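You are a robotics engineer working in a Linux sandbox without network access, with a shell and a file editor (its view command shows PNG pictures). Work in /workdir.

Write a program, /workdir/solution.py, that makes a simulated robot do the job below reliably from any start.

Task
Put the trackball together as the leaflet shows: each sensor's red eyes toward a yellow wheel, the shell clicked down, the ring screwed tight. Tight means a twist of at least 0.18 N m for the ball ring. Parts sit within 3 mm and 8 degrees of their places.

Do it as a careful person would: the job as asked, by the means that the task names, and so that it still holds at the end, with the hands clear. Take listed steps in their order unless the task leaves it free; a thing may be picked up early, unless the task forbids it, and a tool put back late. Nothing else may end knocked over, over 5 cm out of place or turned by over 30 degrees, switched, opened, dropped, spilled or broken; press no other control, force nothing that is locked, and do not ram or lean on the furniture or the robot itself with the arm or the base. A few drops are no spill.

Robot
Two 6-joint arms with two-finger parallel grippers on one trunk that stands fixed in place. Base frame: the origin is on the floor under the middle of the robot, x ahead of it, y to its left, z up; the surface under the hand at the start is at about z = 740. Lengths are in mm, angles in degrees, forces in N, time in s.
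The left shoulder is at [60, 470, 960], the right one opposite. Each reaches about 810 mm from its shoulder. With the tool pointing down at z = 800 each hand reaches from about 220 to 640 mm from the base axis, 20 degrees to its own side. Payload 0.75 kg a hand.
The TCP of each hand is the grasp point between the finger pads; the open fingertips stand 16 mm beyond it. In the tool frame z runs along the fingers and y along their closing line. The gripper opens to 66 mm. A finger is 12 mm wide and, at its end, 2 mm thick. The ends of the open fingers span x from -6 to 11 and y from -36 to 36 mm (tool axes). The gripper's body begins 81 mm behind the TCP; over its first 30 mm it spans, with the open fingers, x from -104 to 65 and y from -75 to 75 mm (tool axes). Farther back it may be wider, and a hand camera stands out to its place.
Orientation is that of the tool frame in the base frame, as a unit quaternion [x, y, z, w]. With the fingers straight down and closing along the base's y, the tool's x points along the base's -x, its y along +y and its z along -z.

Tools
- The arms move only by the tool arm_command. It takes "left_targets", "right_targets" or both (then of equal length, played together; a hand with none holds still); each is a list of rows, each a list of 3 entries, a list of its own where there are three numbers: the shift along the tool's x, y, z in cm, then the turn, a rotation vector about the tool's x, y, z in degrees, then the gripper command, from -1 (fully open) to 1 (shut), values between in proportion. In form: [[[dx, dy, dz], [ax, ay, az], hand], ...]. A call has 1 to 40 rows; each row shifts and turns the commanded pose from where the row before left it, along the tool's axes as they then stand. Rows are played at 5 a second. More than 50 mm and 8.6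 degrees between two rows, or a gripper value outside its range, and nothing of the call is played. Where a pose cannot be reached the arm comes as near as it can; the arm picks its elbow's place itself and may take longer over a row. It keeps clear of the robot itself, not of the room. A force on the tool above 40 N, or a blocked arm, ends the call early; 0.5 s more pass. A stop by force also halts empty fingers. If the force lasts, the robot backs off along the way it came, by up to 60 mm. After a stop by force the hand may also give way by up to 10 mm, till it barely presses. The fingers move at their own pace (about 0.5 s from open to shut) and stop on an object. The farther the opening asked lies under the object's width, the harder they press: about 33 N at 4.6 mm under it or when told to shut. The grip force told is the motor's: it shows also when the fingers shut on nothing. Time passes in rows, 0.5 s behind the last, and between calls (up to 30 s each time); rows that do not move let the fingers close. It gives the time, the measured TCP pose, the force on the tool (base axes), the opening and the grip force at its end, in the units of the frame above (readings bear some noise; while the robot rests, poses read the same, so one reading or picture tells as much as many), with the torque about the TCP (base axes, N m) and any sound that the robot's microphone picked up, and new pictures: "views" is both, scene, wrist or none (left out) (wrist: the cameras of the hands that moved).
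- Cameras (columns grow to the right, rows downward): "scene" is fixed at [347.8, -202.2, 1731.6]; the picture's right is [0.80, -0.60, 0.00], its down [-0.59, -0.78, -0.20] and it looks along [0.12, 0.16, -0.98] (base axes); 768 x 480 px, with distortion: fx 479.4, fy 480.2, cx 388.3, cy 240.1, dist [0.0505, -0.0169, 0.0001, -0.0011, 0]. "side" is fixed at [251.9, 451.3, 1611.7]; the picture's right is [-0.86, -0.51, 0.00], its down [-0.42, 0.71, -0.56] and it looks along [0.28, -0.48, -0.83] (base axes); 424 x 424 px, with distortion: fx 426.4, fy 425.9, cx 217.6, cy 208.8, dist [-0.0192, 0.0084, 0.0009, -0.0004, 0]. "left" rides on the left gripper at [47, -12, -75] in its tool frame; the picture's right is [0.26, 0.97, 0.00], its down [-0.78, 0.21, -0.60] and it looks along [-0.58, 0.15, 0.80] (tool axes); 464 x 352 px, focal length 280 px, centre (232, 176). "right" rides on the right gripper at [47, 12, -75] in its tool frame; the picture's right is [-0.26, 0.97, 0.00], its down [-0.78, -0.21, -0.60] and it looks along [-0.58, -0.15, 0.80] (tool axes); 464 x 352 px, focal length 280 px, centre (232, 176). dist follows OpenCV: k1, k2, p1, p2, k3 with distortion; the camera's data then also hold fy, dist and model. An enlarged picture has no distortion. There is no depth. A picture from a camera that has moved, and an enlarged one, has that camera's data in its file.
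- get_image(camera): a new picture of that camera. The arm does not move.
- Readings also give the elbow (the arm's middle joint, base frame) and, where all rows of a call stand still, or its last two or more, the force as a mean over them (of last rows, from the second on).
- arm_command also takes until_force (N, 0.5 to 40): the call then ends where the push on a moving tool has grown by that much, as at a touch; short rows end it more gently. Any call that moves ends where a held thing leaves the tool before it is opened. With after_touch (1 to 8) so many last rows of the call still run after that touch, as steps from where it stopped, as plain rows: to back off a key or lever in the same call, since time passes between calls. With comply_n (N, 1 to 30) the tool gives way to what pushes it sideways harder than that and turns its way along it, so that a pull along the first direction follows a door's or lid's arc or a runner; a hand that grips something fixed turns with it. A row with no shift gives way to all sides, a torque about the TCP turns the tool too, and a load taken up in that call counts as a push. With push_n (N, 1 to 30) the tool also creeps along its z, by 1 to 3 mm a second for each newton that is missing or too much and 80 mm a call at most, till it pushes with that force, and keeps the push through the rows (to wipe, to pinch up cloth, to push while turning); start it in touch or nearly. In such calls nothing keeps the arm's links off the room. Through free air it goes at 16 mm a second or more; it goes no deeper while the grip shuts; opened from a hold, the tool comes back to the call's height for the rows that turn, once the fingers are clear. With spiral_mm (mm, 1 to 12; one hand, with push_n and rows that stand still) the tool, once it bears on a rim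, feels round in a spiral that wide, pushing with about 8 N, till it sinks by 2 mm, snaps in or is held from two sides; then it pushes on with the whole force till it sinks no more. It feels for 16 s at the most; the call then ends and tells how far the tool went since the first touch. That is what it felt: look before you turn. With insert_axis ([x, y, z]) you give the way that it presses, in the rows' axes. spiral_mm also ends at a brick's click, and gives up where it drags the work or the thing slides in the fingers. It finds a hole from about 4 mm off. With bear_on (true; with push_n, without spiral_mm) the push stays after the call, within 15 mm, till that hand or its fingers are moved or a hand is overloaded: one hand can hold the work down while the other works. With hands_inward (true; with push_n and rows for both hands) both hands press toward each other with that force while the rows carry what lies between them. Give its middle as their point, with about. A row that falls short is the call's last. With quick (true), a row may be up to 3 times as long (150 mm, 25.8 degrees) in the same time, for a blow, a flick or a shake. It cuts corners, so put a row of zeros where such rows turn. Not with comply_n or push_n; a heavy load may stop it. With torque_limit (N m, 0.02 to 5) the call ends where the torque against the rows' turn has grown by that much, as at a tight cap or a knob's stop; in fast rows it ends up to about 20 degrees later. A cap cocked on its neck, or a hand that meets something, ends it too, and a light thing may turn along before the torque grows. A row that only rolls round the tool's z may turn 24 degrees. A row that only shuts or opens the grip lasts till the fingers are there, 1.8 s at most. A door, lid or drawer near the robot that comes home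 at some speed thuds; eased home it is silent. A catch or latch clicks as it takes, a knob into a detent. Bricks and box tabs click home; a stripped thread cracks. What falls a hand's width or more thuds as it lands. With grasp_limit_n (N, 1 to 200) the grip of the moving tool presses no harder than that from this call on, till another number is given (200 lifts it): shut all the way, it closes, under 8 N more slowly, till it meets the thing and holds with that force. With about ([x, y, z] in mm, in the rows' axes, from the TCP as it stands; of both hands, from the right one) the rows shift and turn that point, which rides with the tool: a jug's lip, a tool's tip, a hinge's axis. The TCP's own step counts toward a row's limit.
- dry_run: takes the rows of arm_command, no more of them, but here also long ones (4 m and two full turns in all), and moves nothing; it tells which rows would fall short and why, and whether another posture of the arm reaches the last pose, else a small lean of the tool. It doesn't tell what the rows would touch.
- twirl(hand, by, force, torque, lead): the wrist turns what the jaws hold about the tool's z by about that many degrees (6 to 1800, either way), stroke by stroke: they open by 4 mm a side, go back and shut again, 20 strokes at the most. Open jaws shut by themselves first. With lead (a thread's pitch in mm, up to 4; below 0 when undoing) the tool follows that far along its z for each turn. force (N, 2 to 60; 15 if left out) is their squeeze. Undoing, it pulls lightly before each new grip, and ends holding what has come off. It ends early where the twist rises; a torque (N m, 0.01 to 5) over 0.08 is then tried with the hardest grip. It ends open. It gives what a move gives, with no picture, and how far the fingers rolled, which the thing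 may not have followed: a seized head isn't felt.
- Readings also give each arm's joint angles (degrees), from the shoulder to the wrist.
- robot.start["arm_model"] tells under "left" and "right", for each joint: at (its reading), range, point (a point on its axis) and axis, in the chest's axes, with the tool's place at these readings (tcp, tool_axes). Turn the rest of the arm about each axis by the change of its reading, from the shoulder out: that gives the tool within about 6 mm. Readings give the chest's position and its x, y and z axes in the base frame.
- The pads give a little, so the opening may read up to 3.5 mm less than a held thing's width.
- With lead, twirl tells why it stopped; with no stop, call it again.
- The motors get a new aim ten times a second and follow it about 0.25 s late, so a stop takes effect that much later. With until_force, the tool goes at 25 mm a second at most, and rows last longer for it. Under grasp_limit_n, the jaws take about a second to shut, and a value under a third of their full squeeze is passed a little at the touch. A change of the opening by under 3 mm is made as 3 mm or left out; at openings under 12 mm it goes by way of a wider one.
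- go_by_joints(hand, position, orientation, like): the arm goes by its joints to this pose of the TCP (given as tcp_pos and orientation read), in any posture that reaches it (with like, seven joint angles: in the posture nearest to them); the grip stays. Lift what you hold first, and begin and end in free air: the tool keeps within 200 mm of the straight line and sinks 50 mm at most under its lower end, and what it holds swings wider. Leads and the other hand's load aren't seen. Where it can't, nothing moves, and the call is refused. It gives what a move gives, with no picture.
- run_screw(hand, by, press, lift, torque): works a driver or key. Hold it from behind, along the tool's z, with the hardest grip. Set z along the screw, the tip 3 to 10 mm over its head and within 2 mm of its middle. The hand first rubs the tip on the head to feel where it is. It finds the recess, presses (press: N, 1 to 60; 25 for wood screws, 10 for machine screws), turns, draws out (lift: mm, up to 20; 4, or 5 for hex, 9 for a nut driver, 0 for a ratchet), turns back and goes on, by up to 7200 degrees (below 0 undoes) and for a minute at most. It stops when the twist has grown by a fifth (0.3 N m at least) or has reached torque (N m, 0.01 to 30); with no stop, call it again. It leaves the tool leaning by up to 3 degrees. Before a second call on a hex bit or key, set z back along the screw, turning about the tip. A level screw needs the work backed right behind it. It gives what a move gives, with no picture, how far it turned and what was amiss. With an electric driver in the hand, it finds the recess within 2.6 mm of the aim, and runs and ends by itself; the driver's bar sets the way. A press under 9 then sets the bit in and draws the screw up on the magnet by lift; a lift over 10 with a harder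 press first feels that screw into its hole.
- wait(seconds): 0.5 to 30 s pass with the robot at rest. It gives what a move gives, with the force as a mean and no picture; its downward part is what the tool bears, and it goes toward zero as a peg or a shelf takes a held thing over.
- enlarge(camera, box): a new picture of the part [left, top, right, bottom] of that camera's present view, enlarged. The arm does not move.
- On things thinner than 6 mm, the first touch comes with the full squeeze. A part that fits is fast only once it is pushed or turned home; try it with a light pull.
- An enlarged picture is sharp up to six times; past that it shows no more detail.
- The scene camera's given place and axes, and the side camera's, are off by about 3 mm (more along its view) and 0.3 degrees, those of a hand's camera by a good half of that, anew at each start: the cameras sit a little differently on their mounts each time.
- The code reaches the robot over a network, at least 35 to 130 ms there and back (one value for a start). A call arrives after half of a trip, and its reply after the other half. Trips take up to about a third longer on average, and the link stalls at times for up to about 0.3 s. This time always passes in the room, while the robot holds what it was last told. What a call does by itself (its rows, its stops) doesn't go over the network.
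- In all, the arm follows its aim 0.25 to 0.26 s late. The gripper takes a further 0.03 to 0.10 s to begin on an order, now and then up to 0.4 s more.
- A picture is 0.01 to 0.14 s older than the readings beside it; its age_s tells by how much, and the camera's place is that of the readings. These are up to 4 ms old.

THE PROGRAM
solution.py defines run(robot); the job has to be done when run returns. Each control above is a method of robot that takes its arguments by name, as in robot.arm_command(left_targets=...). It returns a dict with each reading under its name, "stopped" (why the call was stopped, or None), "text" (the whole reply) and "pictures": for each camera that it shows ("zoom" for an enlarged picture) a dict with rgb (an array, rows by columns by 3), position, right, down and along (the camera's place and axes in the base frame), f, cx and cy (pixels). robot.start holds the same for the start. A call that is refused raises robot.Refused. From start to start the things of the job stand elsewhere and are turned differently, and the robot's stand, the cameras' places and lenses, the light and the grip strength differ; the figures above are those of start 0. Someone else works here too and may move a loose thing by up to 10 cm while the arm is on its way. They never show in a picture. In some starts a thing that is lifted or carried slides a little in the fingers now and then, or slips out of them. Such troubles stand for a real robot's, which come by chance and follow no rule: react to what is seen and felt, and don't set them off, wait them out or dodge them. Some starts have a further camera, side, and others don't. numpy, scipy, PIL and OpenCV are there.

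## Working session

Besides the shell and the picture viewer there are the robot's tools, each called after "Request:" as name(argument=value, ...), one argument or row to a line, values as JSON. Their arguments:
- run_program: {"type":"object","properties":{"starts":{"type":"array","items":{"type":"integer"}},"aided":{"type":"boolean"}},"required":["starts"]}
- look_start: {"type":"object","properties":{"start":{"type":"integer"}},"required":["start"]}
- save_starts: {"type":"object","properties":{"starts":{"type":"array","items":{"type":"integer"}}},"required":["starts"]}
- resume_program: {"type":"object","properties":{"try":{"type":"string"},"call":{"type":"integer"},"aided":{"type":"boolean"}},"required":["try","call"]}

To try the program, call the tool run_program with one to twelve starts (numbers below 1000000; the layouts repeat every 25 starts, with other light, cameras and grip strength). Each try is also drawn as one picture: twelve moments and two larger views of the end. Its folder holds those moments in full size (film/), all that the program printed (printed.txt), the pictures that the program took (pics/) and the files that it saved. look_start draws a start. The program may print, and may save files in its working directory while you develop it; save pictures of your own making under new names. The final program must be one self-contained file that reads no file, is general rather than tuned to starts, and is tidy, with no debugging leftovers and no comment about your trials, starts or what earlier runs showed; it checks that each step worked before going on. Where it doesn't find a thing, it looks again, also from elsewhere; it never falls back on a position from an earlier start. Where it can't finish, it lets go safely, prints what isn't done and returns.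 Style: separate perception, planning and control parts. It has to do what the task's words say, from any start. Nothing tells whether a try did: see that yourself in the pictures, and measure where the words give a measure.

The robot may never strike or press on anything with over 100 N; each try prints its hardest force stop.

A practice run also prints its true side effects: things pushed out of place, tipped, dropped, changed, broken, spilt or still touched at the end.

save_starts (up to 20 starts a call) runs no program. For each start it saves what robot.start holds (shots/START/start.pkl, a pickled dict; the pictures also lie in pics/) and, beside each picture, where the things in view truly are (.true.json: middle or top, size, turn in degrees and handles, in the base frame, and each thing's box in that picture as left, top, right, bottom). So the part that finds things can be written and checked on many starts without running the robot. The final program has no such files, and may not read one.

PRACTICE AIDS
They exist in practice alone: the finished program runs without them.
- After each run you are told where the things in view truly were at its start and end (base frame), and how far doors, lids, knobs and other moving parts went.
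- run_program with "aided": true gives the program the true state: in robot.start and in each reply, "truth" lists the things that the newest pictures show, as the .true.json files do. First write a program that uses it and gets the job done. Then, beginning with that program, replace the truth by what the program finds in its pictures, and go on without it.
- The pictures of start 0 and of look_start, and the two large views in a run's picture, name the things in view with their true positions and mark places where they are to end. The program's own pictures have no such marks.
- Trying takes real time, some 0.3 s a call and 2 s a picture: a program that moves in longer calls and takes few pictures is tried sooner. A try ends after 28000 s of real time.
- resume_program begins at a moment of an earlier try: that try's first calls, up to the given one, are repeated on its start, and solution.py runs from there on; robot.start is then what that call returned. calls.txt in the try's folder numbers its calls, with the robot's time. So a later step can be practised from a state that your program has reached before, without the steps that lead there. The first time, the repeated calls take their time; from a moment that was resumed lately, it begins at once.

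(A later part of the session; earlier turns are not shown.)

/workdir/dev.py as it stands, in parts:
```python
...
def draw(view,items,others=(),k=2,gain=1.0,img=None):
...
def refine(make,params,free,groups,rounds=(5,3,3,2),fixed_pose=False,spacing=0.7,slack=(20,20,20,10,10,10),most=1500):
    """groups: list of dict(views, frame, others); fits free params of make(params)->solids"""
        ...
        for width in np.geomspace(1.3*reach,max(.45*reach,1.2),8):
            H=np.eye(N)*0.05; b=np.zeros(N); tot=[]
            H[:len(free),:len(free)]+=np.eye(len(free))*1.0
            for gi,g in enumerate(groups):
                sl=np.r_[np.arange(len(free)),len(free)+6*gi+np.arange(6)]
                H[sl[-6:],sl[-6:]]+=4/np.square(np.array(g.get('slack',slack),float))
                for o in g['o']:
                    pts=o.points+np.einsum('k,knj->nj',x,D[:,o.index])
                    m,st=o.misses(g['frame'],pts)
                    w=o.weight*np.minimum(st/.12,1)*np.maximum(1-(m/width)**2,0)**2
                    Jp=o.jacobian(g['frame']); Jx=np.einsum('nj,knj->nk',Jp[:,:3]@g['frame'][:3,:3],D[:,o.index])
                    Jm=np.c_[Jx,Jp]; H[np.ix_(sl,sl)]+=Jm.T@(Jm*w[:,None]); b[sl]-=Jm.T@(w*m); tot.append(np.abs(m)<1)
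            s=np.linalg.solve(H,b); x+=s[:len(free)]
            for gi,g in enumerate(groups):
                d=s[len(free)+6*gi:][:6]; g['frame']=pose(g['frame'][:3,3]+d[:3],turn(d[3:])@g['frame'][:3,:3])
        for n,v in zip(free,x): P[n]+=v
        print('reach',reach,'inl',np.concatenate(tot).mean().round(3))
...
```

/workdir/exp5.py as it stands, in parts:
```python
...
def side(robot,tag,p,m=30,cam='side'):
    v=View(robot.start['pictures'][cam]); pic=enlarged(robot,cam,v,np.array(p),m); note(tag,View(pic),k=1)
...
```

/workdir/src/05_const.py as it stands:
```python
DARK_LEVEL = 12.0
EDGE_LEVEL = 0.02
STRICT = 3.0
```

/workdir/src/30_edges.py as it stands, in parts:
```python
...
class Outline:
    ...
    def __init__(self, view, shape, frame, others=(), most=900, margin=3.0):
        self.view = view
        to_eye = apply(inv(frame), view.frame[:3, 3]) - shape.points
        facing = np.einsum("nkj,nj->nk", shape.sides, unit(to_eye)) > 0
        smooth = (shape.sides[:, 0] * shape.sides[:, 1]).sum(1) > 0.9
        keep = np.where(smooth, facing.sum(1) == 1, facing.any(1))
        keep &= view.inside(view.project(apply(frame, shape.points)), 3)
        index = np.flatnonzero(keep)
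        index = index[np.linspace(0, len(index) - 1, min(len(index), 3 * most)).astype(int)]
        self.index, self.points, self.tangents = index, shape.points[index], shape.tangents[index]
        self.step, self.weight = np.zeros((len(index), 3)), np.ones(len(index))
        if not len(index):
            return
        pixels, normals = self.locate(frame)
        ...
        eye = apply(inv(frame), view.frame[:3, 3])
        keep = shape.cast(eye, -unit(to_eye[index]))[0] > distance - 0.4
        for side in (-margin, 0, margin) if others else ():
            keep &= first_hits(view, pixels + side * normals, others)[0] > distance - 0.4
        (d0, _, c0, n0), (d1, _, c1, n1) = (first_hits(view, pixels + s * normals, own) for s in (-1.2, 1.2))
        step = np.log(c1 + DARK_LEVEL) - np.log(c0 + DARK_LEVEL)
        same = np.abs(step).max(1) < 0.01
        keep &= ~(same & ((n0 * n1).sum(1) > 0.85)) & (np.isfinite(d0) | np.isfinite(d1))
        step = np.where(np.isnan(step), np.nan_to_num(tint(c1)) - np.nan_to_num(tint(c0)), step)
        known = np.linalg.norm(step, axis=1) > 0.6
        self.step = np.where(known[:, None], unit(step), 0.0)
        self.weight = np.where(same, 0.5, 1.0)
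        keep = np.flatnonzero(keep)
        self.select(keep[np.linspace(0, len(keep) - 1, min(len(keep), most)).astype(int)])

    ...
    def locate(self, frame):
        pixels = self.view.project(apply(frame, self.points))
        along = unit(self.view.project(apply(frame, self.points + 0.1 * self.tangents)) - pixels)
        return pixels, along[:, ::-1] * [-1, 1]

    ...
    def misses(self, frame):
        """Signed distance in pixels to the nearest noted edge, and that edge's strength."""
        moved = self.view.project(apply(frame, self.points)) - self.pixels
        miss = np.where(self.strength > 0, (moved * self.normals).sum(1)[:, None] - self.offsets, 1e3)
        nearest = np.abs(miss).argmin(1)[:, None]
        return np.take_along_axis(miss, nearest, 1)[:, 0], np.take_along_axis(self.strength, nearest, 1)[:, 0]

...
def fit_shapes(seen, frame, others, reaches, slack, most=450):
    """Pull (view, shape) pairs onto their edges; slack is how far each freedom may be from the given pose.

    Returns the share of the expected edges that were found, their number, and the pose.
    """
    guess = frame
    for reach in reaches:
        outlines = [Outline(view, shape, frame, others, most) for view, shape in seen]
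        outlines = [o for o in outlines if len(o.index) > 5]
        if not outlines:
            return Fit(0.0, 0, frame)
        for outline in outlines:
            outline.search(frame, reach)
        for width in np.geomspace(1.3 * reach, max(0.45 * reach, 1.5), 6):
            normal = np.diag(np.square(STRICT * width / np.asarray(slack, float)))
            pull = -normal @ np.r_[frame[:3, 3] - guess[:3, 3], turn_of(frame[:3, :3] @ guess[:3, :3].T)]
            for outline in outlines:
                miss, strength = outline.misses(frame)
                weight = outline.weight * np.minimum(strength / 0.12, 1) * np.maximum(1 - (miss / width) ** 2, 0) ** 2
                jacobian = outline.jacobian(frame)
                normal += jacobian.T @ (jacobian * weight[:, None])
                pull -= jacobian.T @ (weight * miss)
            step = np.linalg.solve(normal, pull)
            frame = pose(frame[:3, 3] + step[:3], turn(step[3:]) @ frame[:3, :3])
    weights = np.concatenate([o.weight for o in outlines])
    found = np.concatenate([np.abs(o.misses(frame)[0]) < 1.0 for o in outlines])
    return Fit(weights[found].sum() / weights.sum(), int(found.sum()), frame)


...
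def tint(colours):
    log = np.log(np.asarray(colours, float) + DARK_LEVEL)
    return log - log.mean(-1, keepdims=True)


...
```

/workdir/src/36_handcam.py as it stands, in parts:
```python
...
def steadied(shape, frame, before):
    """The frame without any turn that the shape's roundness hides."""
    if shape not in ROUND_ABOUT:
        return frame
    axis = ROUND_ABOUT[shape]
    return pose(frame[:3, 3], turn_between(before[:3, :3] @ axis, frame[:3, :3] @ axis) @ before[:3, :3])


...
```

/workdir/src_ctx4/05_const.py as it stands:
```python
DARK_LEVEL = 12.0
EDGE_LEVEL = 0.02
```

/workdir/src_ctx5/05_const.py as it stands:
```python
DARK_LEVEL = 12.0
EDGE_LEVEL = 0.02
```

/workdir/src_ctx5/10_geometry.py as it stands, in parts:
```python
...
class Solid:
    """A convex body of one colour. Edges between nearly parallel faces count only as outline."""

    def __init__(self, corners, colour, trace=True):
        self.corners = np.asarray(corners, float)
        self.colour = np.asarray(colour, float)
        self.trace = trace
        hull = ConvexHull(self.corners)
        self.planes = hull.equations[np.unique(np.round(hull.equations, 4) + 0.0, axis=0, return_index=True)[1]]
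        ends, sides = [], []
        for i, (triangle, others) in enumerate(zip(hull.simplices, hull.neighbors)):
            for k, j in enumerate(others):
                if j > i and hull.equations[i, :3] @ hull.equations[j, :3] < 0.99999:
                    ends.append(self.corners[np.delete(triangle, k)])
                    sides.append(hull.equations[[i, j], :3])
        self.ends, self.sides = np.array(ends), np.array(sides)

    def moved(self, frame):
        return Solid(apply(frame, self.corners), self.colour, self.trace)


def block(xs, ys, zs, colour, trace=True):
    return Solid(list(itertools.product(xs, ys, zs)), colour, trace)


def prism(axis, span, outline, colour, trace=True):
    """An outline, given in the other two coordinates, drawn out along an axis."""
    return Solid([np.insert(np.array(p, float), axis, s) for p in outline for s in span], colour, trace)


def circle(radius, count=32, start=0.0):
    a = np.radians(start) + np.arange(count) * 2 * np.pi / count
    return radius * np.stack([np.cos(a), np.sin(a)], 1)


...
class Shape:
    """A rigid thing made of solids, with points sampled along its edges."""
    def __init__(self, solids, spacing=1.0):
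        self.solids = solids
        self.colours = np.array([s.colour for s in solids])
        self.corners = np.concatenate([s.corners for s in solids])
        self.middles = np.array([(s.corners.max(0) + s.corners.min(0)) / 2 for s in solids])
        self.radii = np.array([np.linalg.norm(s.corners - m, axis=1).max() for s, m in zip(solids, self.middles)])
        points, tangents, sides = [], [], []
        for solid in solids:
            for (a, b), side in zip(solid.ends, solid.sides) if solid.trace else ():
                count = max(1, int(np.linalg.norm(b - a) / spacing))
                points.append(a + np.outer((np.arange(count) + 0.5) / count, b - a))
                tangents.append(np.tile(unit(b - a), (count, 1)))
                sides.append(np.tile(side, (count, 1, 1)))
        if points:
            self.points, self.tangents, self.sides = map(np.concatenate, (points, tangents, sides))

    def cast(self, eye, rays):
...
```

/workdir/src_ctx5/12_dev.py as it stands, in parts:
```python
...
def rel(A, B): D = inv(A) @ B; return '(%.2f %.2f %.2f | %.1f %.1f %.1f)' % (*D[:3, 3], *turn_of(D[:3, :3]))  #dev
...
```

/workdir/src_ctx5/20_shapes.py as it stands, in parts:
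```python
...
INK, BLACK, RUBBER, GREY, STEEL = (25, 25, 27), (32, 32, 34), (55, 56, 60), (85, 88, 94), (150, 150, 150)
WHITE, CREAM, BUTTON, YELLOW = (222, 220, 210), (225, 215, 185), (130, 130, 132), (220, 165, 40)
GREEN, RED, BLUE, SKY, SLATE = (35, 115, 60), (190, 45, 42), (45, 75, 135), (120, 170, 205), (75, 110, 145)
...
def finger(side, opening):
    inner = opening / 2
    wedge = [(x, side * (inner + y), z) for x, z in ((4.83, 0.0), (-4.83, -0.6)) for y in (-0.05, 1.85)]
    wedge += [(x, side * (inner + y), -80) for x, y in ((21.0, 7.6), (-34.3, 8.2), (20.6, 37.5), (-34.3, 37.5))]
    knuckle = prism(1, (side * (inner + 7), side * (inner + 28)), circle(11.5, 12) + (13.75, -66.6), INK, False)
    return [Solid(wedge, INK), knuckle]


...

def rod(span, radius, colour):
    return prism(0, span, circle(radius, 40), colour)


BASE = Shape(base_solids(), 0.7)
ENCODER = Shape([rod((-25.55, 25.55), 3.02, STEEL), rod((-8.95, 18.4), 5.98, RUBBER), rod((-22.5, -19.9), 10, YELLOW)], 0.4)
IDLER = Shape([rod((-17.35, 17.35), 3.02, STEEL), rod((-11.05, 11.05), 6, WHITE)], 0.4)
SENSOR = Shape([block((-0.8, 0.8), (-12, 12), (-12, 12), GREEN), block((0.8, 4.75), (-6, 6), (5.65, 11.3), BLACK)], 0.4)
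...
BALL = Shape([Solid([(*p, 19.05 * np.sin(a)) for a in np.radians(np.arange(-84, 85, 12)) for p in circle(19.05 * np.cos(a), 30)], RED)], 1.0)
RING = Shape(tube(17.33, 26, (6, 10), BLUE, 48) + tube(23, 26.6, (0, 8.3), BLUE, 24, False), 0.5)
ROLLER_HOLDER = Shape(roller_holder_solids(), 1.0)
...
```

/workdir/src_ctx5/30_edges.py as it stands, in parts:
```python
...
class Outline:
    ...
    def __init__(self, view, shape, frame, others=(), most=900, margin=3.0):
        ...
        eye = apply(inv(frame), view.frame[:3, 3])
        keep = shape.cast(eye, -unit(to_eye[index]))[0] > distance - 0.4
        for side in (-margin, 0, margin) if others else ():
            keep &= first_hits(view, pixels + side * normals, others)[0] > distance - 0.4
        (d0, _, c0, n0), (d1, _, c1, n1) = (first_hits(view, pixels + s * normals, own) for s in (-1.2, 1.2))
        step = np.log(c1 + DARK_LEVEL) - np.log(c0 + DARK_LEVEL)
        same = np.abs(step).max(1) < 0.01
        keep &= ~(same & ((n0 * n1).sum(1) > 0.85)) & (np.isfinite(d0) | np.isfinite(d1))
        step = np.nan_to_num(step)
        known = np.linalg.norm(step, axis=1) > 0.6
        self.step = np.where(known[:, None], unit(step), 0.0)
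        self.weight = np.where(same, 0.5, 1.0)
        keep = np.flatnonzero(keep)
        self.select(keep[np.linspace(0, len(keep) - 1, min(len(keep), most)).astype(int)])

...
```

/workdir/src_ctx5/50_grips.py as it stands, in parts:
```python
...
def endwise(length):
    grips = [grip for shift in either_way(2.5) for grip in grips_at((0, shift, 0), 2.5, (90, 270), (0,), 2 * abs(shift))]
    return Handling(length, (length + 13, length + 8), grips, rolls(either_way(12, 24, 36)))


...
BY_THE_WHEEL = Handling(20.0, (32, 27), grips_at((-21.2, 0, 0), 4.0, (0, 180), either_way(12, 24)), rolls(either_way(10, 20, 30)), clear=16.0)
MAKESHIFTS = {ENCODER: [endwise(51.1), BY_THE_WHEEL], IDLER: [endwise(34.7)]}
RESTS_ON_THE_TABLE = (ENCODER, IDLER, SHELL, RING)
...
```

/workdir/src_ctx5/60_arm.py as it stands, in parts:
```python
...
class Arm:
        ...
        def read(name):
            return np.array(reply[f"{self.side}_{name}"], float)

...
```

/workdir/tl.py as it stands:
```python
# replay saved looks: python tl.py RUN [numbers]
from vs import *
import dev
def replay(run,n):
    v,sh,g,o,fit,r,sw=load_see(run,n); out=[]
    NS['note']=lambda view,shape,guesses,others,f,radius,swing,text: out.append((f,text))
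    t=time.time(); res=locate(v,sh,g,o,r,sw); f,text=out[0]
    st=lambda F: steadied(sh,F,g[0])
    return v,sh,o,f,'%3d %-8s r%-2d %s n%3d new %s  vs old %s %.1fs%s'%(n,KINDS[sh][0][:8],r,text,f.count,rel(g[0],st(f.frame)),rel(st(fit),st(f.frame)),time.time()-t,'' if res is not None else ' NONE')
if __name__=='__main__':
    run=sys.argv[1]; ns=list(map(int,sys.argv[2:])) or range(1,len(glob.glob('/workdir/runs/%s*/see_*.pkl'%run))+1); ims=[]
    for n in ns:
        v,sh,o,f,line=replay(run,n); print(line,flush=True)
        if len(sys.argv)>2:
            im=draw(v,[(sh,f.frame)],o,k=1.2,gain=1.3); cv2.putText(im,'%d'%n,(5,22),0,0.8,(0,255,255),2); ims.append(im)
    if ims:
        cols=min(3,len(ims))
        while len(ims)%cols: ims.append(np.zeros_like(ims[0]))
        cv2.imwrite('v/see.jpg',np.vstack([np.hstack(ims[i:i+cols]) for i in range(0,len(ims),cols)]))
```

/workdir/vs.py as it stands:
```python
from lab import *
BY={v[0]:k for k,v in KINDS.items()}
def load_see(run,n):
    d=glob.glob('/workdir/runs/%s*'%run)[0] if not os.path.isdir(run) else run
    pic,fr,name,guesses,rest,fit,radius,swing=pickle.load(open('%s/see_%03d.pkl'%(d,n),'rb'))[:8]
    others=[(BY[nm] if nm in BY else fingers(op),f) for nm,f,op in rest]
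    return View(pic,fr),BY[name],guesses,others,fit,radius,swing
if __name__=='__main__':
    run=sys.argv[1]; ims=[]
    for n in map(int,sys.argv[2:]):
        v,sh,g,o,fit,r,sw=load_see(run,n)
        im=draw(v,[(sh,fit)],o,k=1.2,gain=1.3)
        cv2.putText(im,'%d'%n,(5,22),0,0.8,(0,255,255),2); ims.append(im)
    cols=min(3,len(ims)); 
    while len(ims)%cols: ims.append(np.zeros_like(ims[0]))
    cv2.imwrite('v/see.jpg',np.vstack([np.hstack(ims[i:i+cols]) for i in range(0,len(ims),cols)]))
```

```bash
cd /workdir; python - <<'EOF'
p='src/30_edges.py'; s=open(p).read()
s=s.replace("step = np.where(np.isnan(step), np.nan_to_num(tint(c1)) - np.nan_to_num(tint(c0)), step)","step = np.nan_to_num(step)")
s=s.replace("np.square(STRICT * width / np.asarray(slack, float))","np.square(STRICT * width ** 2 / np.asarray(slack, float))")
open(p,'w').write(s)
EOF
sed -i 's/STRICT = 3.0/STRICT = 0.6/' src/05_const.py; python tl.py 038 29 30 31 34 36 58 59 64 68 | sed 's/-0\.0 /0 /g; s/ 0\.0 / 0 /g'
```

```text
 29 idler ro r18 s0.78 l0.82 /4 n242 new (3.09 3.73 -1.02 | 0 0 -2.1)  vs old (-0.51 -0.18 1.44 | 0 1.5 0.3) 0.3s
 30 idler ro r6  s0.69 l0.76 /1 n217 new (-0.78 -0.72 3.71 | 0 3.2 0.5)  vs old (-1.05 -0.24 2.30 | 0 2.4 0.3) 0.1s
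 31 idler ro r5  s0.46 l0.99 /1 n109 new (-2.45 0.84 -0.79 | 0 -0.6 -0.2)  vs old (0.14 0.03 -0.31 | 0 -0.2 0.1) 0.0s
 34 idler ro r5  s0.57 l0.98 /2 n133 new (-0.66 -0.43 1.83 | 0 2.2 0.4)  vs old (-0.19 -0.10 0.43 | 0 0.6 0.2) 0.1s
 36 idler ro r8  s0.86 l0.69 /4 n195 new (0.96 0.04 1.00 | 0 -0.9 0.2)  vs old (-0.36 -0.09 -0.55 | 0 -1.1 0.1) 0.2s
 58 idler ro r8  s0.79 l0.82 /4 n207 new (1.05 0.43 1.81 | 0 -1.1 -0.2)  vs old (-0.30 0.11 -0.81 | 0 1.0 0.1) 0.2s
 59 sensor   r8  s0.71 l0.53 /5 n273 new (2.23 -1.18 3.04 | -2.1 -0.2 0.6)  vs old (3.19 -5.35 -5.85 | -23.7 -17.1 4.4) 0.3s
 64 sensor   r8  s0.71 l0.89 /5 n198 new (0.47 0.16 -1.23 | -1.3 1.5 0.2)  vs old (-0.08 13.58 -17.38 | 5.9 0.1 0.4) 0.3s
 68 sensor   r8  s0.87 l0.88 /5 n303 new (0.57 0.02 -0.21 | 0.6 1.2 0.1)  vs old (4.77 7.44 -11.31 | 7.3 -2.5 -0.3) 0.3s
```

View /workdir/v/see.jpg

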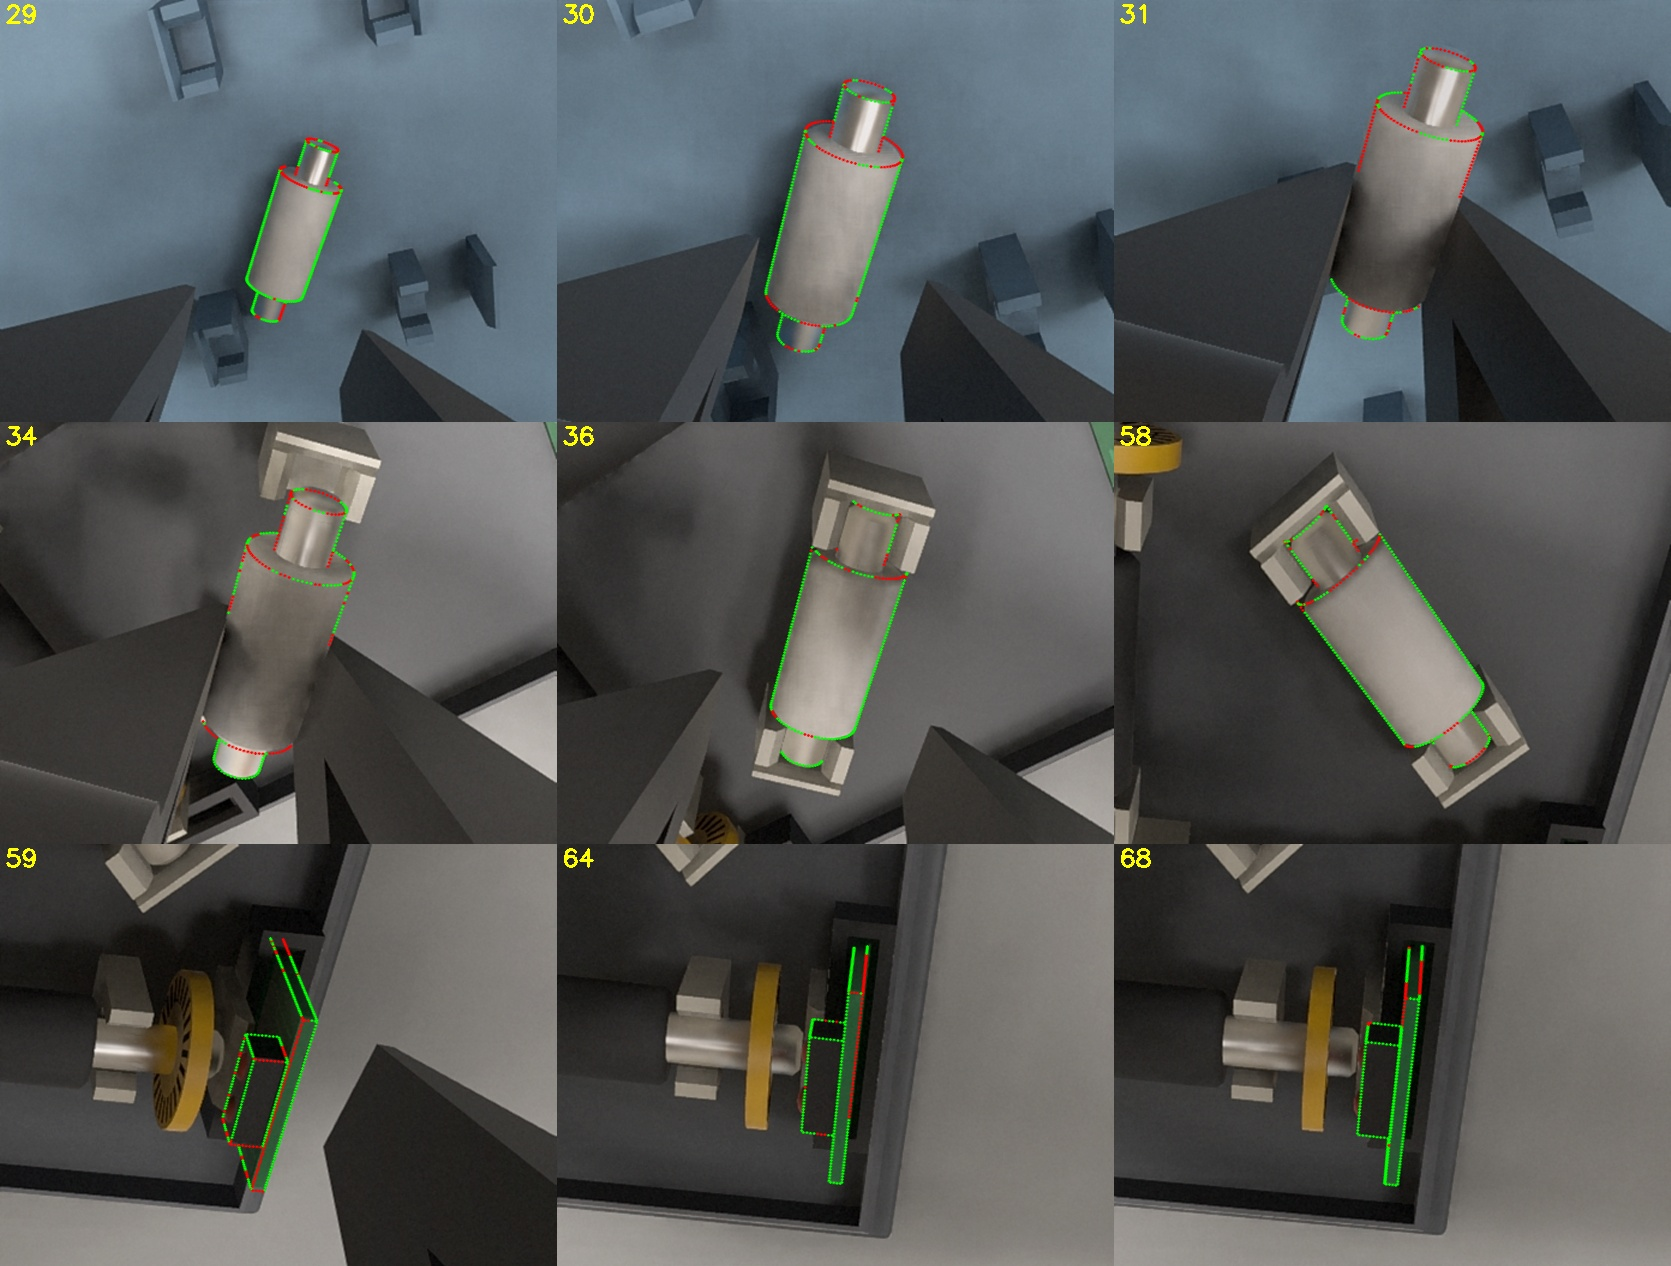

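```bash
cd /workdir; python - <<'EOF'
from vs import *
ims=[]
for n,box in ((30,(170,40,330,200)),(30,(150,190,310,350)),(31,(190,20,350,180)),(8,None),(9,None),(19,None)):
    v,sh,g,o,fit,r,sw=load_see('038',n)
    im=v.rgb[...,::-1]
    if box: im=cv2.resize(im[box[1]:box[3],box[0]:box[2]],(528,528),interpolation=cv2.INTER_CUBIC)
    else: im=cv2.resize((255*(im[:,56:408]/255.)**.7).astype(np.uint8),(528,528),interpolation=cv2.INTER_CUBIC)
    ims.append(im)
cv2.imwrite('v/see.jpg',np.vstack([np.hstack(ims[:3]),np.hstack(ims[3:])]))
EOF
```

```text
(no output)
```

View /workdir/v/see.jpg

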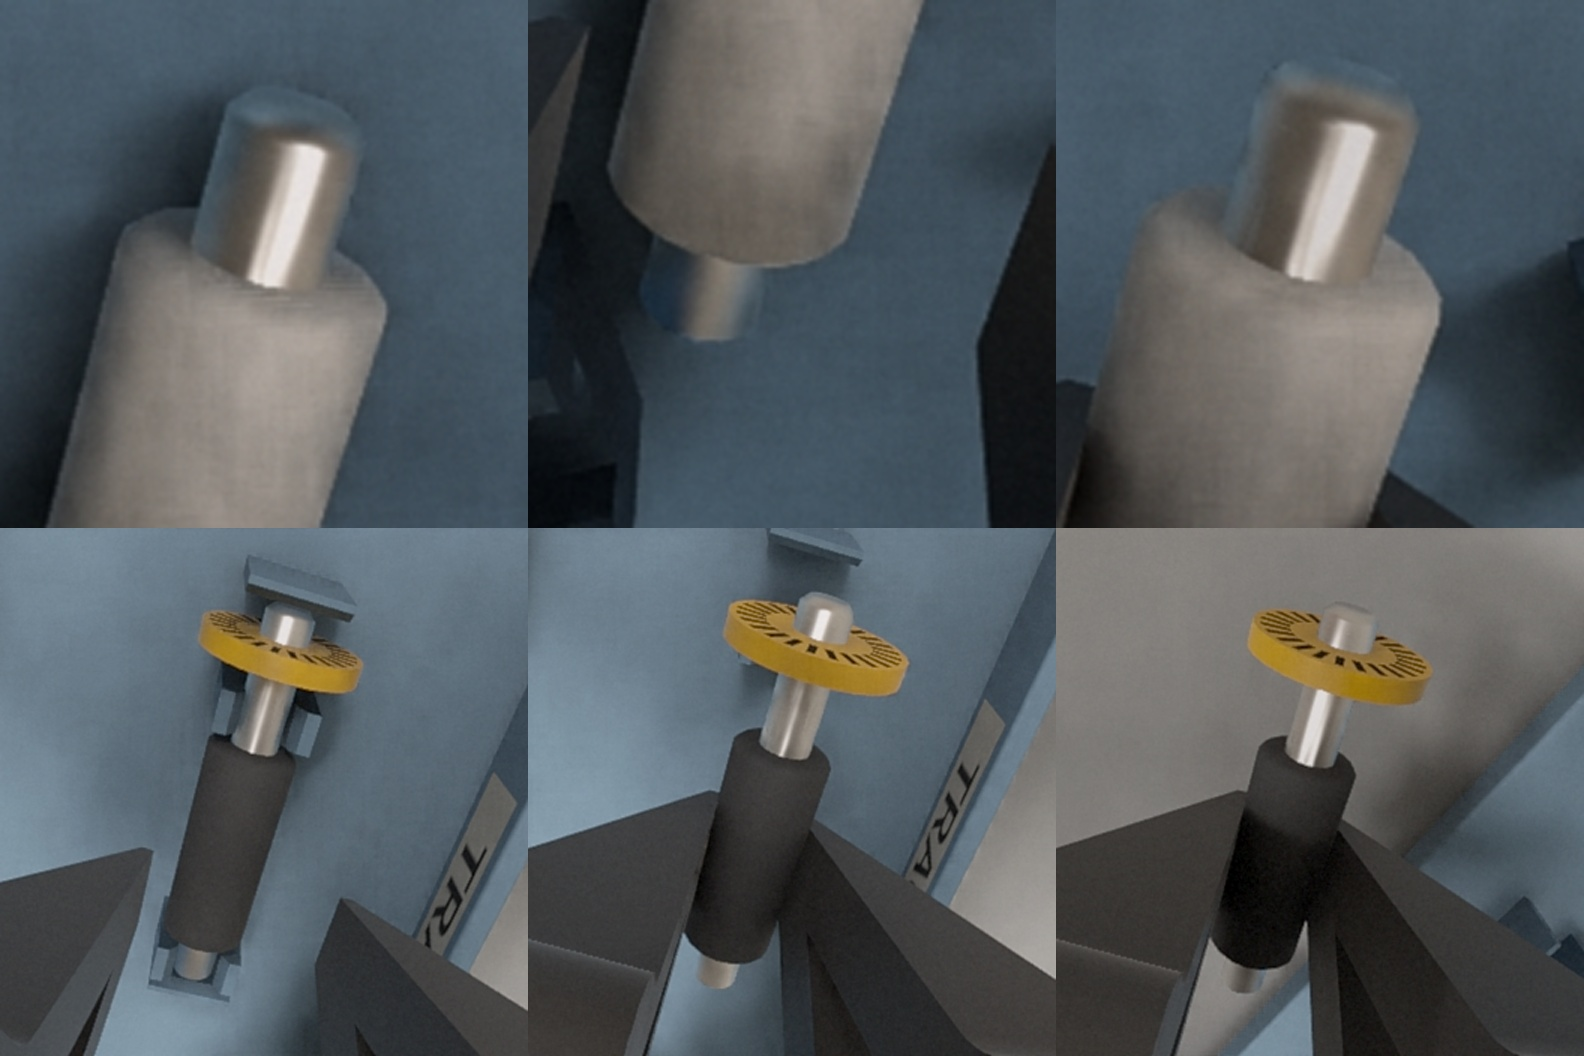

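```bash
cd /workdir; python - <<'EOF'
p='src/10_geometry.py'; s=open(p).read()
s=s.replace('''    """A convex body of one colour. Edges between nearly parallel faces count only as outline."""

    def __init__(self, corners, colour, trace=True):''','''    """A convex body of one colour; trace tells which of its edges can be relied on to show: "all", "outline" or None."""

    def __init__(self, corners, colour, trace="all"):''')
s=s.replace("trace=True",'trace="all"')
s=s.replace('''        points, tangents, sides = [], [], []
''','''        points, tangents, sides, smooth = [], [], [], []
''').replace('''                sides.append(np.tile(side, (count, 1, 1)))
        if points:
            self.points, self.tangents, self.sides = map(np.concatenate, (points, tangents, sides))''','''                sides.append(np.tile(side, (count, 1, 1)))
                smooth.append(np.full(count, solid.trace == "outline" or side[0] @ side[1] > 0.9))
        if points:
            self.points, self.tangents, self.sides, self.smooth = map(np.concatenate, (points, tangents, sides, smooth))''')
open(p,'w').write(s)
p='src/30_edges.py'; s=open(p).read()
s=s.replace('''        smooth = (shape.sides[:, 0] * shape.sides[:, 1]).sum(1) > 0.9
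        keep = np.where(smooth,''','''        keep = np.where(shape.smooth,''')
open(p,'w').write(s)
p='src/20_shapes.py'; s=open(p).read()
s=s.replace("INK, False)","INK, None)").replace("24, False)","24, None)")
s=s.replace('''def rod(span, radius, colour):
    return prism(0, span, circle(radius, 40), colour)
''','''def rod(span, radius, bevel, colour):
    rings = [(span[0], radius - bevel), (span[0] + bevel, radius), (span[1] - bevel, radius), (span[1], radius - bevel)]
    return Solid([(x, *point) for x, size in rings for point in circle(size, 32)], colour, "outline")
''')
s=s.replace("rod((-25.55, 25.55), 3.02, STEEL), rod((-8.95, 18.4), 5.98, RUBBER), rod((-22.5, -19.9), 10, YELLOW)","rod((-26, 26), 3, 0.8, STEEL), rod((-9.3, 18.8), 6, 0.8, RUBBER), prism(0, (-22.5, -19.9), circle(10, 40), YELLOW)")
s=s.replace("rod((-17.35, 17.35), 3.02, STEEL), rod((-11.05, 11.05), 6, WHITE)","rod((-17.5, 17.5), 3, 0.8, STEEL), rod((-11.5, 11.5), 6, 0.8, STEEL)")
open(p,'w').write(s)
p='dev.py'; s=open(p).read()
s=s.replace("m,st=o.misses(g['frame'],pts)","p0=o.points; o.points=pts; m,st=o.misses(g['frame']); o.points=p0")
open(p,'w').write(s)
EOF
cat > fr2.py <<'EOF'
from vs import *
def groups(run,ns):
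    G=[]
    for n in ns:
        v,sh,g,o,fit,r,sw=load_see(run,n); G.append(dict(views=[v],frame=fit,others=o,n=n,g0=g[0],f0=fit))
    return G
G=groups('038',[29,30,31,34,36,58,62,84])
def idler(P): return [rod((-P['a'],P['a']),P['ra'],P['ca'],STEEL),rod((-P['r'],P['r']),6,P['cr'],STEEL)]
P=refine(idler,dict(a=17.5,ra=3,ca=.8,r=11.5,cr=.8),['a','ra','ca','r','cr'],G,rounds=(8,5,3,3,2),spacing=.4)
for g in G: print(g['n'],rel(g['g0'],steadied(IDLER,g['frame'],g['g0'])))
cv2.imwrite('v/a.jpg',np.hstack([draw(g['views'][0],[(Shape(idler(P),.4),g['frame'])],g['others'],k=1.6,gain=1.3)[:,150:560] for g in G[1:5]]))
G=groups('038',[7,8,9,12,14,17,18,19,22,24,26,56,57,82,83])
def enc(P): return [rod((-P['a'],P['a']),P['ra'],P['ca'],STEEL),rod((P['r0'],P['r1']),P['rr'],P['cr'],RUBBER),prism(0,(P['w0'],P['w1']),circle(10,40),YELLOW)]
P=refine(enc,dict(a=26,ra=3,ca=.8,r0=-9.3,r1=18.8,rr=6,cr=.8,w0=-22.5,w1=-19.9),['a','ra','ca','r0','r1','rr','cr','w0','w1'],G,rounds=(6,4,3,3,2),spacing=.4)
for g in G: print(g['n'],rel(g['g0'],steadied(IDLER,g['frame'],g['g0'])))
b=np.hstack([draw(g['views'][0],[(Shape(enc(P),.4),g['frame'])],g['others'],k=1.6,gain=1.3)[:,150:560] for g in G[1:5]])
cv2.imwrite('v/see.jpg',np.vstack([cv2.imread('v/a.jpg'),b]))
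EOF
python fr2.py; python truths.py 2 | grep -i -e roller -e sensor | cut -c1-200
```

```text
reach 8 inl 0.865
reach 5 inl 0.924
reach 3 inl 0.936
reach 3 inl 0.934
reach 2 inl 0.929
a=17.27(0.06), ra=2.97(0.01), ca=0.78(0.06), r=10.97(0.04), cr=0.77(0.06)
29 (1.88 3.23 2.86 | -0.0 -1.1 -2.4)
30 (-1.53 -0.97 5.71 | 0.0 0.4 0.2)
31 (-4.21 0.13 2.91 | -0.0 -0.4 -0.1)
34 (-1.77 -0.74 3.90 | -0.0 -0.2 0.1)
36 (0.48 0.04 1.17 | -0.0 0.4 -0.0)
58 (0.77 0.34 2.44 | -0.0 0.7 0.1)
62 (0.45 -0.49 1.43 | -0.0 0.7 0.2)
84 (0.48 -0.06 1.50 | 0.0 1.1 0.2)
reach 6 inl 0.877
reach 4 inl 0.883
reach 3 inl 0.882
reach 3 inl 0.881
reach 2 inl 0.882
a=25.94(0.04), ra=3.04(0.01), ca=0.84(0.04), r0=-9.39(0.03), r1=18.93(0.03), rr=5.97(0.01), cr=0.70(0.03), w0=-22.47(0.03), w1=-19.81(0.03)
7 (-0.74 1.21 8.28 | 0.0 -0.5 1.9)
8 (0.15 -0.42 -0.16 | 0.0 0.1 -0.0)
9 (-0.42 0.14 0.39 | 0.0 -0.3 -0.1)
12 (-0.18 -0.10 0.61 | -0.0 0.1 0.0)
14 (-0.18 0.28 -0.32 | -0.0 -0.7 -0.1)
17 (-3.74 -2.77 -2.73 | 0.0 5.5 -2.5)
18 (0.24 0.50 0.04 | 0.0 -0.2 -0.1)
19 (0.70 0.18 0.10 | 0.0 -0.2 0.1)
22 (-0.46 -0.13 1.06 | 0.0 0.6 -0.2)
24 (-0.30 -0.11 0.66 | 0.0 0.1 0.0)
26 (0.20 0.16 -0.09 | -0.0 -0.8 -0.3)
56 (0.46 0.02 1.41 | -0.0 -0.0 0.0)
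57 (0.42 -0.49 0.74 | 0.0 -0.6 0.1)
82 (-0.04 -0.16 0.80 | 0.0 0.1 0.2)
83 (0.32 0.03 0.01 | 0.0 -0.9 0.0)
   encoder roller   [540.0, 254.0, 763.0] [52.0, 20.0, 20.0] yaw -93.0 tilt 11 [751.0, 775.0] {}
   sensor board     [522.0, 164.0, 762.0] [6.0, 24.0, 24.0] yaw -93.0 tilt 2 [750.0, 774.0] {}
   encoder roller   [495.0, 336.0, 748.0] [52.0, 20.0, 20.0] yaw -159.0 tilt 170 [734.0, 762.0] {}
   sensor board     [448.0, 168.0, 762.0] [6.0, 24.0, 24.0] yaw -93.0 tilt 2 [750.0, 774.0] {}
   idler roller     [475.0, 248.0, 756.0] [35.0, 12.0, 12.0] yaw 146.0 tilt 0 [750.0, 762.0] {}
   roller holder    [493.0, 218.0, 754.0] [170.0, 170.0, 28.0] yaw -93.0 tilt 0 [740.0, 768.0] {}
```

View /workdir/v/see.jpg

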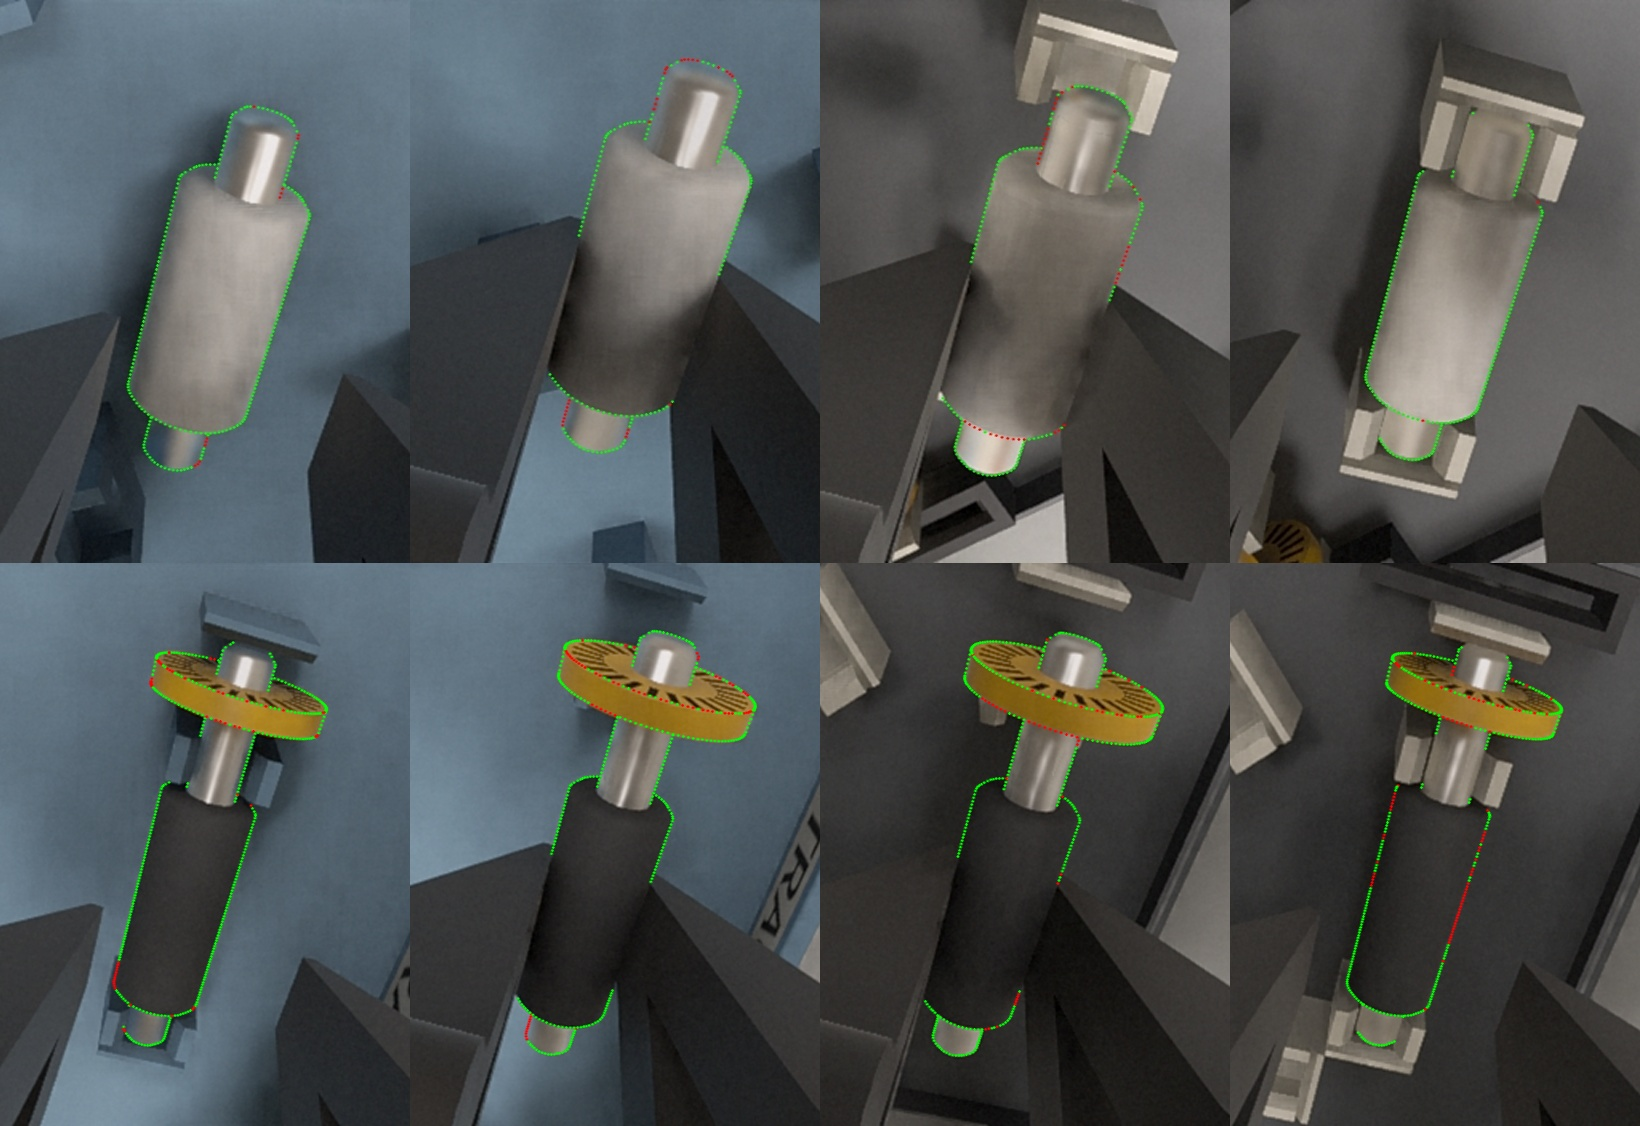

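```bash
cd /workdir; python - <<'EOF'
p='src/20_shapes.py'; s=open(p).read()
s=s.replace("rod((-26, 26), 3, 0.8, STEEL), rod((-9.3, 18.8), 6, 0.8, RUBBER), prism(0, (-22.5, -19.9), circle(10, 40), YELLOW)","rod((-26, 26), 3.04, 0.8, STEEL), rod((-9.4, 19), 6, 0.75, RUBBER), prism(0, (-22.52, -19.86), circle(10.02, 40), YELLOW)")
s=s.replace("rod((-17.5, 17.5), 3, 0.8, STEEL), rod((-11.5, 11.5), 6, 0.8, STEEL)","rod((-17.5, 17.5), 3, 0.8, STEEL), rod((-11.1, 11.1), 6.07, 0.8, STEEL)")
open(p,'w').write(s)
p='src/50_grips.py'; s=open(p).read()
s=s.replace("endwise(51.1)","endwise(52.0)").replace("endwise(34.7)","endwise(35.0)")
open(p,'w').write(s)
EOF
cat > fr3.py <<'EOF'
from vs import *
def groups(run,ns):
    G=[]
    for n in ns:
        v,sh,g,o,fit,r,sw=load_see(run,n); G.append(dict(views=[v],frame=fit,others=o,n=n,g0=g[0],f0=fit))
    return G
G=groups('038',[38,39,40,43,45,47,48,49,52,54,80,90,88,71,74,76,78,64,68,85])
for g in G:
    if g['n'] in (64,68,85): g['frame']=locate(g['views'][0],SENSOR,[g['g0']],g['others'],5)
def sen(P): return [block((-P['t'],P['t']),(-12,12),(-P['h'],P['h']),GREEN),block((P['t'],P['d']),(-P['w'],P['w']),(P['z0'],P['z1']),BLACK)]
P=refine(sen,dict(t=.8,h=12,d=4.75,w=6,z0=5.65,z1=11.3),['t','h','d','w','z0','z1'],G,rounds=(8,6,4,3,3,2),spacing=.4)
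for g in G: print(g['n'],rel(g['g0'],g['frame']))
ims=[draw(g['views'][0],[(Shape(sen(P),.4),g['frame'])],g['others'],k=1.3,gain=1.5)[:,70:530] for g in G if g['n'] in (39,43,45,54,71,74,78,88)]
cv2.imwrite('v/see.jpg',np.vstack([np.hstack(ims[:4]),np.hstack(ims[4:])]))
EOF
python - <<'EOF'
import re
s=open('/workdir/lab.py').read()
if "NS['note']" not in s: open('/workdir/lab.py','a').write("\nNS['note']=lambda *a: None\nNS['log']=lambda *a: None\n")
EOF
python fr3.py
```

```text
reach 8 inl 0.86
reach 6 inl 0.86
reach 4 inl 0.88
reach 3 inl 0.879
reach 3 inl 0.883
reach 2 inl 0.879
t=0.86(0.00), h=10.69(0.06), d=4.42(0.01), w=5.97(0.01), z0=3.94(0.05), z1=10.70(0.06)
38 (2.18 2.34 2.06 | 1.0 5.1 -2.3)
39 (0.33 -0.05 1.41 | -0.2 -0.9 -0.2)
40 (1.29 0.11 1.77 | -0.3 0.7 -0.1)
43 (-0.60 -0.30 1.38 | -1.5 3.3 -0.8)
45 (0.22 0.15 0.71 | -0.3 2.5 -0.1)
47 (3.62 -0.84 0.25 | 0.5 5.4 -2.5)
48 (-0.24 -0.10 1.34 | -0.2 -0.8 -0.2)
49 (0.41 0.12 1.05 | -0.2 0.5 -0.0)
52 (-0.64 -0.31 1.51 | -1.6 2.9 -0.9)
54 (0.70 0.28 0.28 | 0.1 3.9 -0.0)
80 (0.44 0.03 0.72 | -0.6 5.1 -0.2)
90 (0.45 0.03 0.72 | -0.4 4.8 -0.2)
88 (0.44 -4.15 7.82 | -5.7 0.2 0.5)
71 (-2.66 -0.60 -5.85 | -2.2 -5.6 -4.0)
74 (-0.41 -0.13 -0.73 | 0.9 -4.3 -0.5)
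76 (-0.23 -0.06 0.01 | 0.8 -3.0 -0.5)
78 (0.34 0.10 -0.17 | 0.3 -2.1 0.0)
64 (0.59 -4.62 9.04 | -6.8 2.1 -0.1)
68 (0.69 -4.99 9.25 | -3.9 2.4 0.4)
85 (3.12 -4.00 6.55 | -5.3 -4.0 2.4)
```

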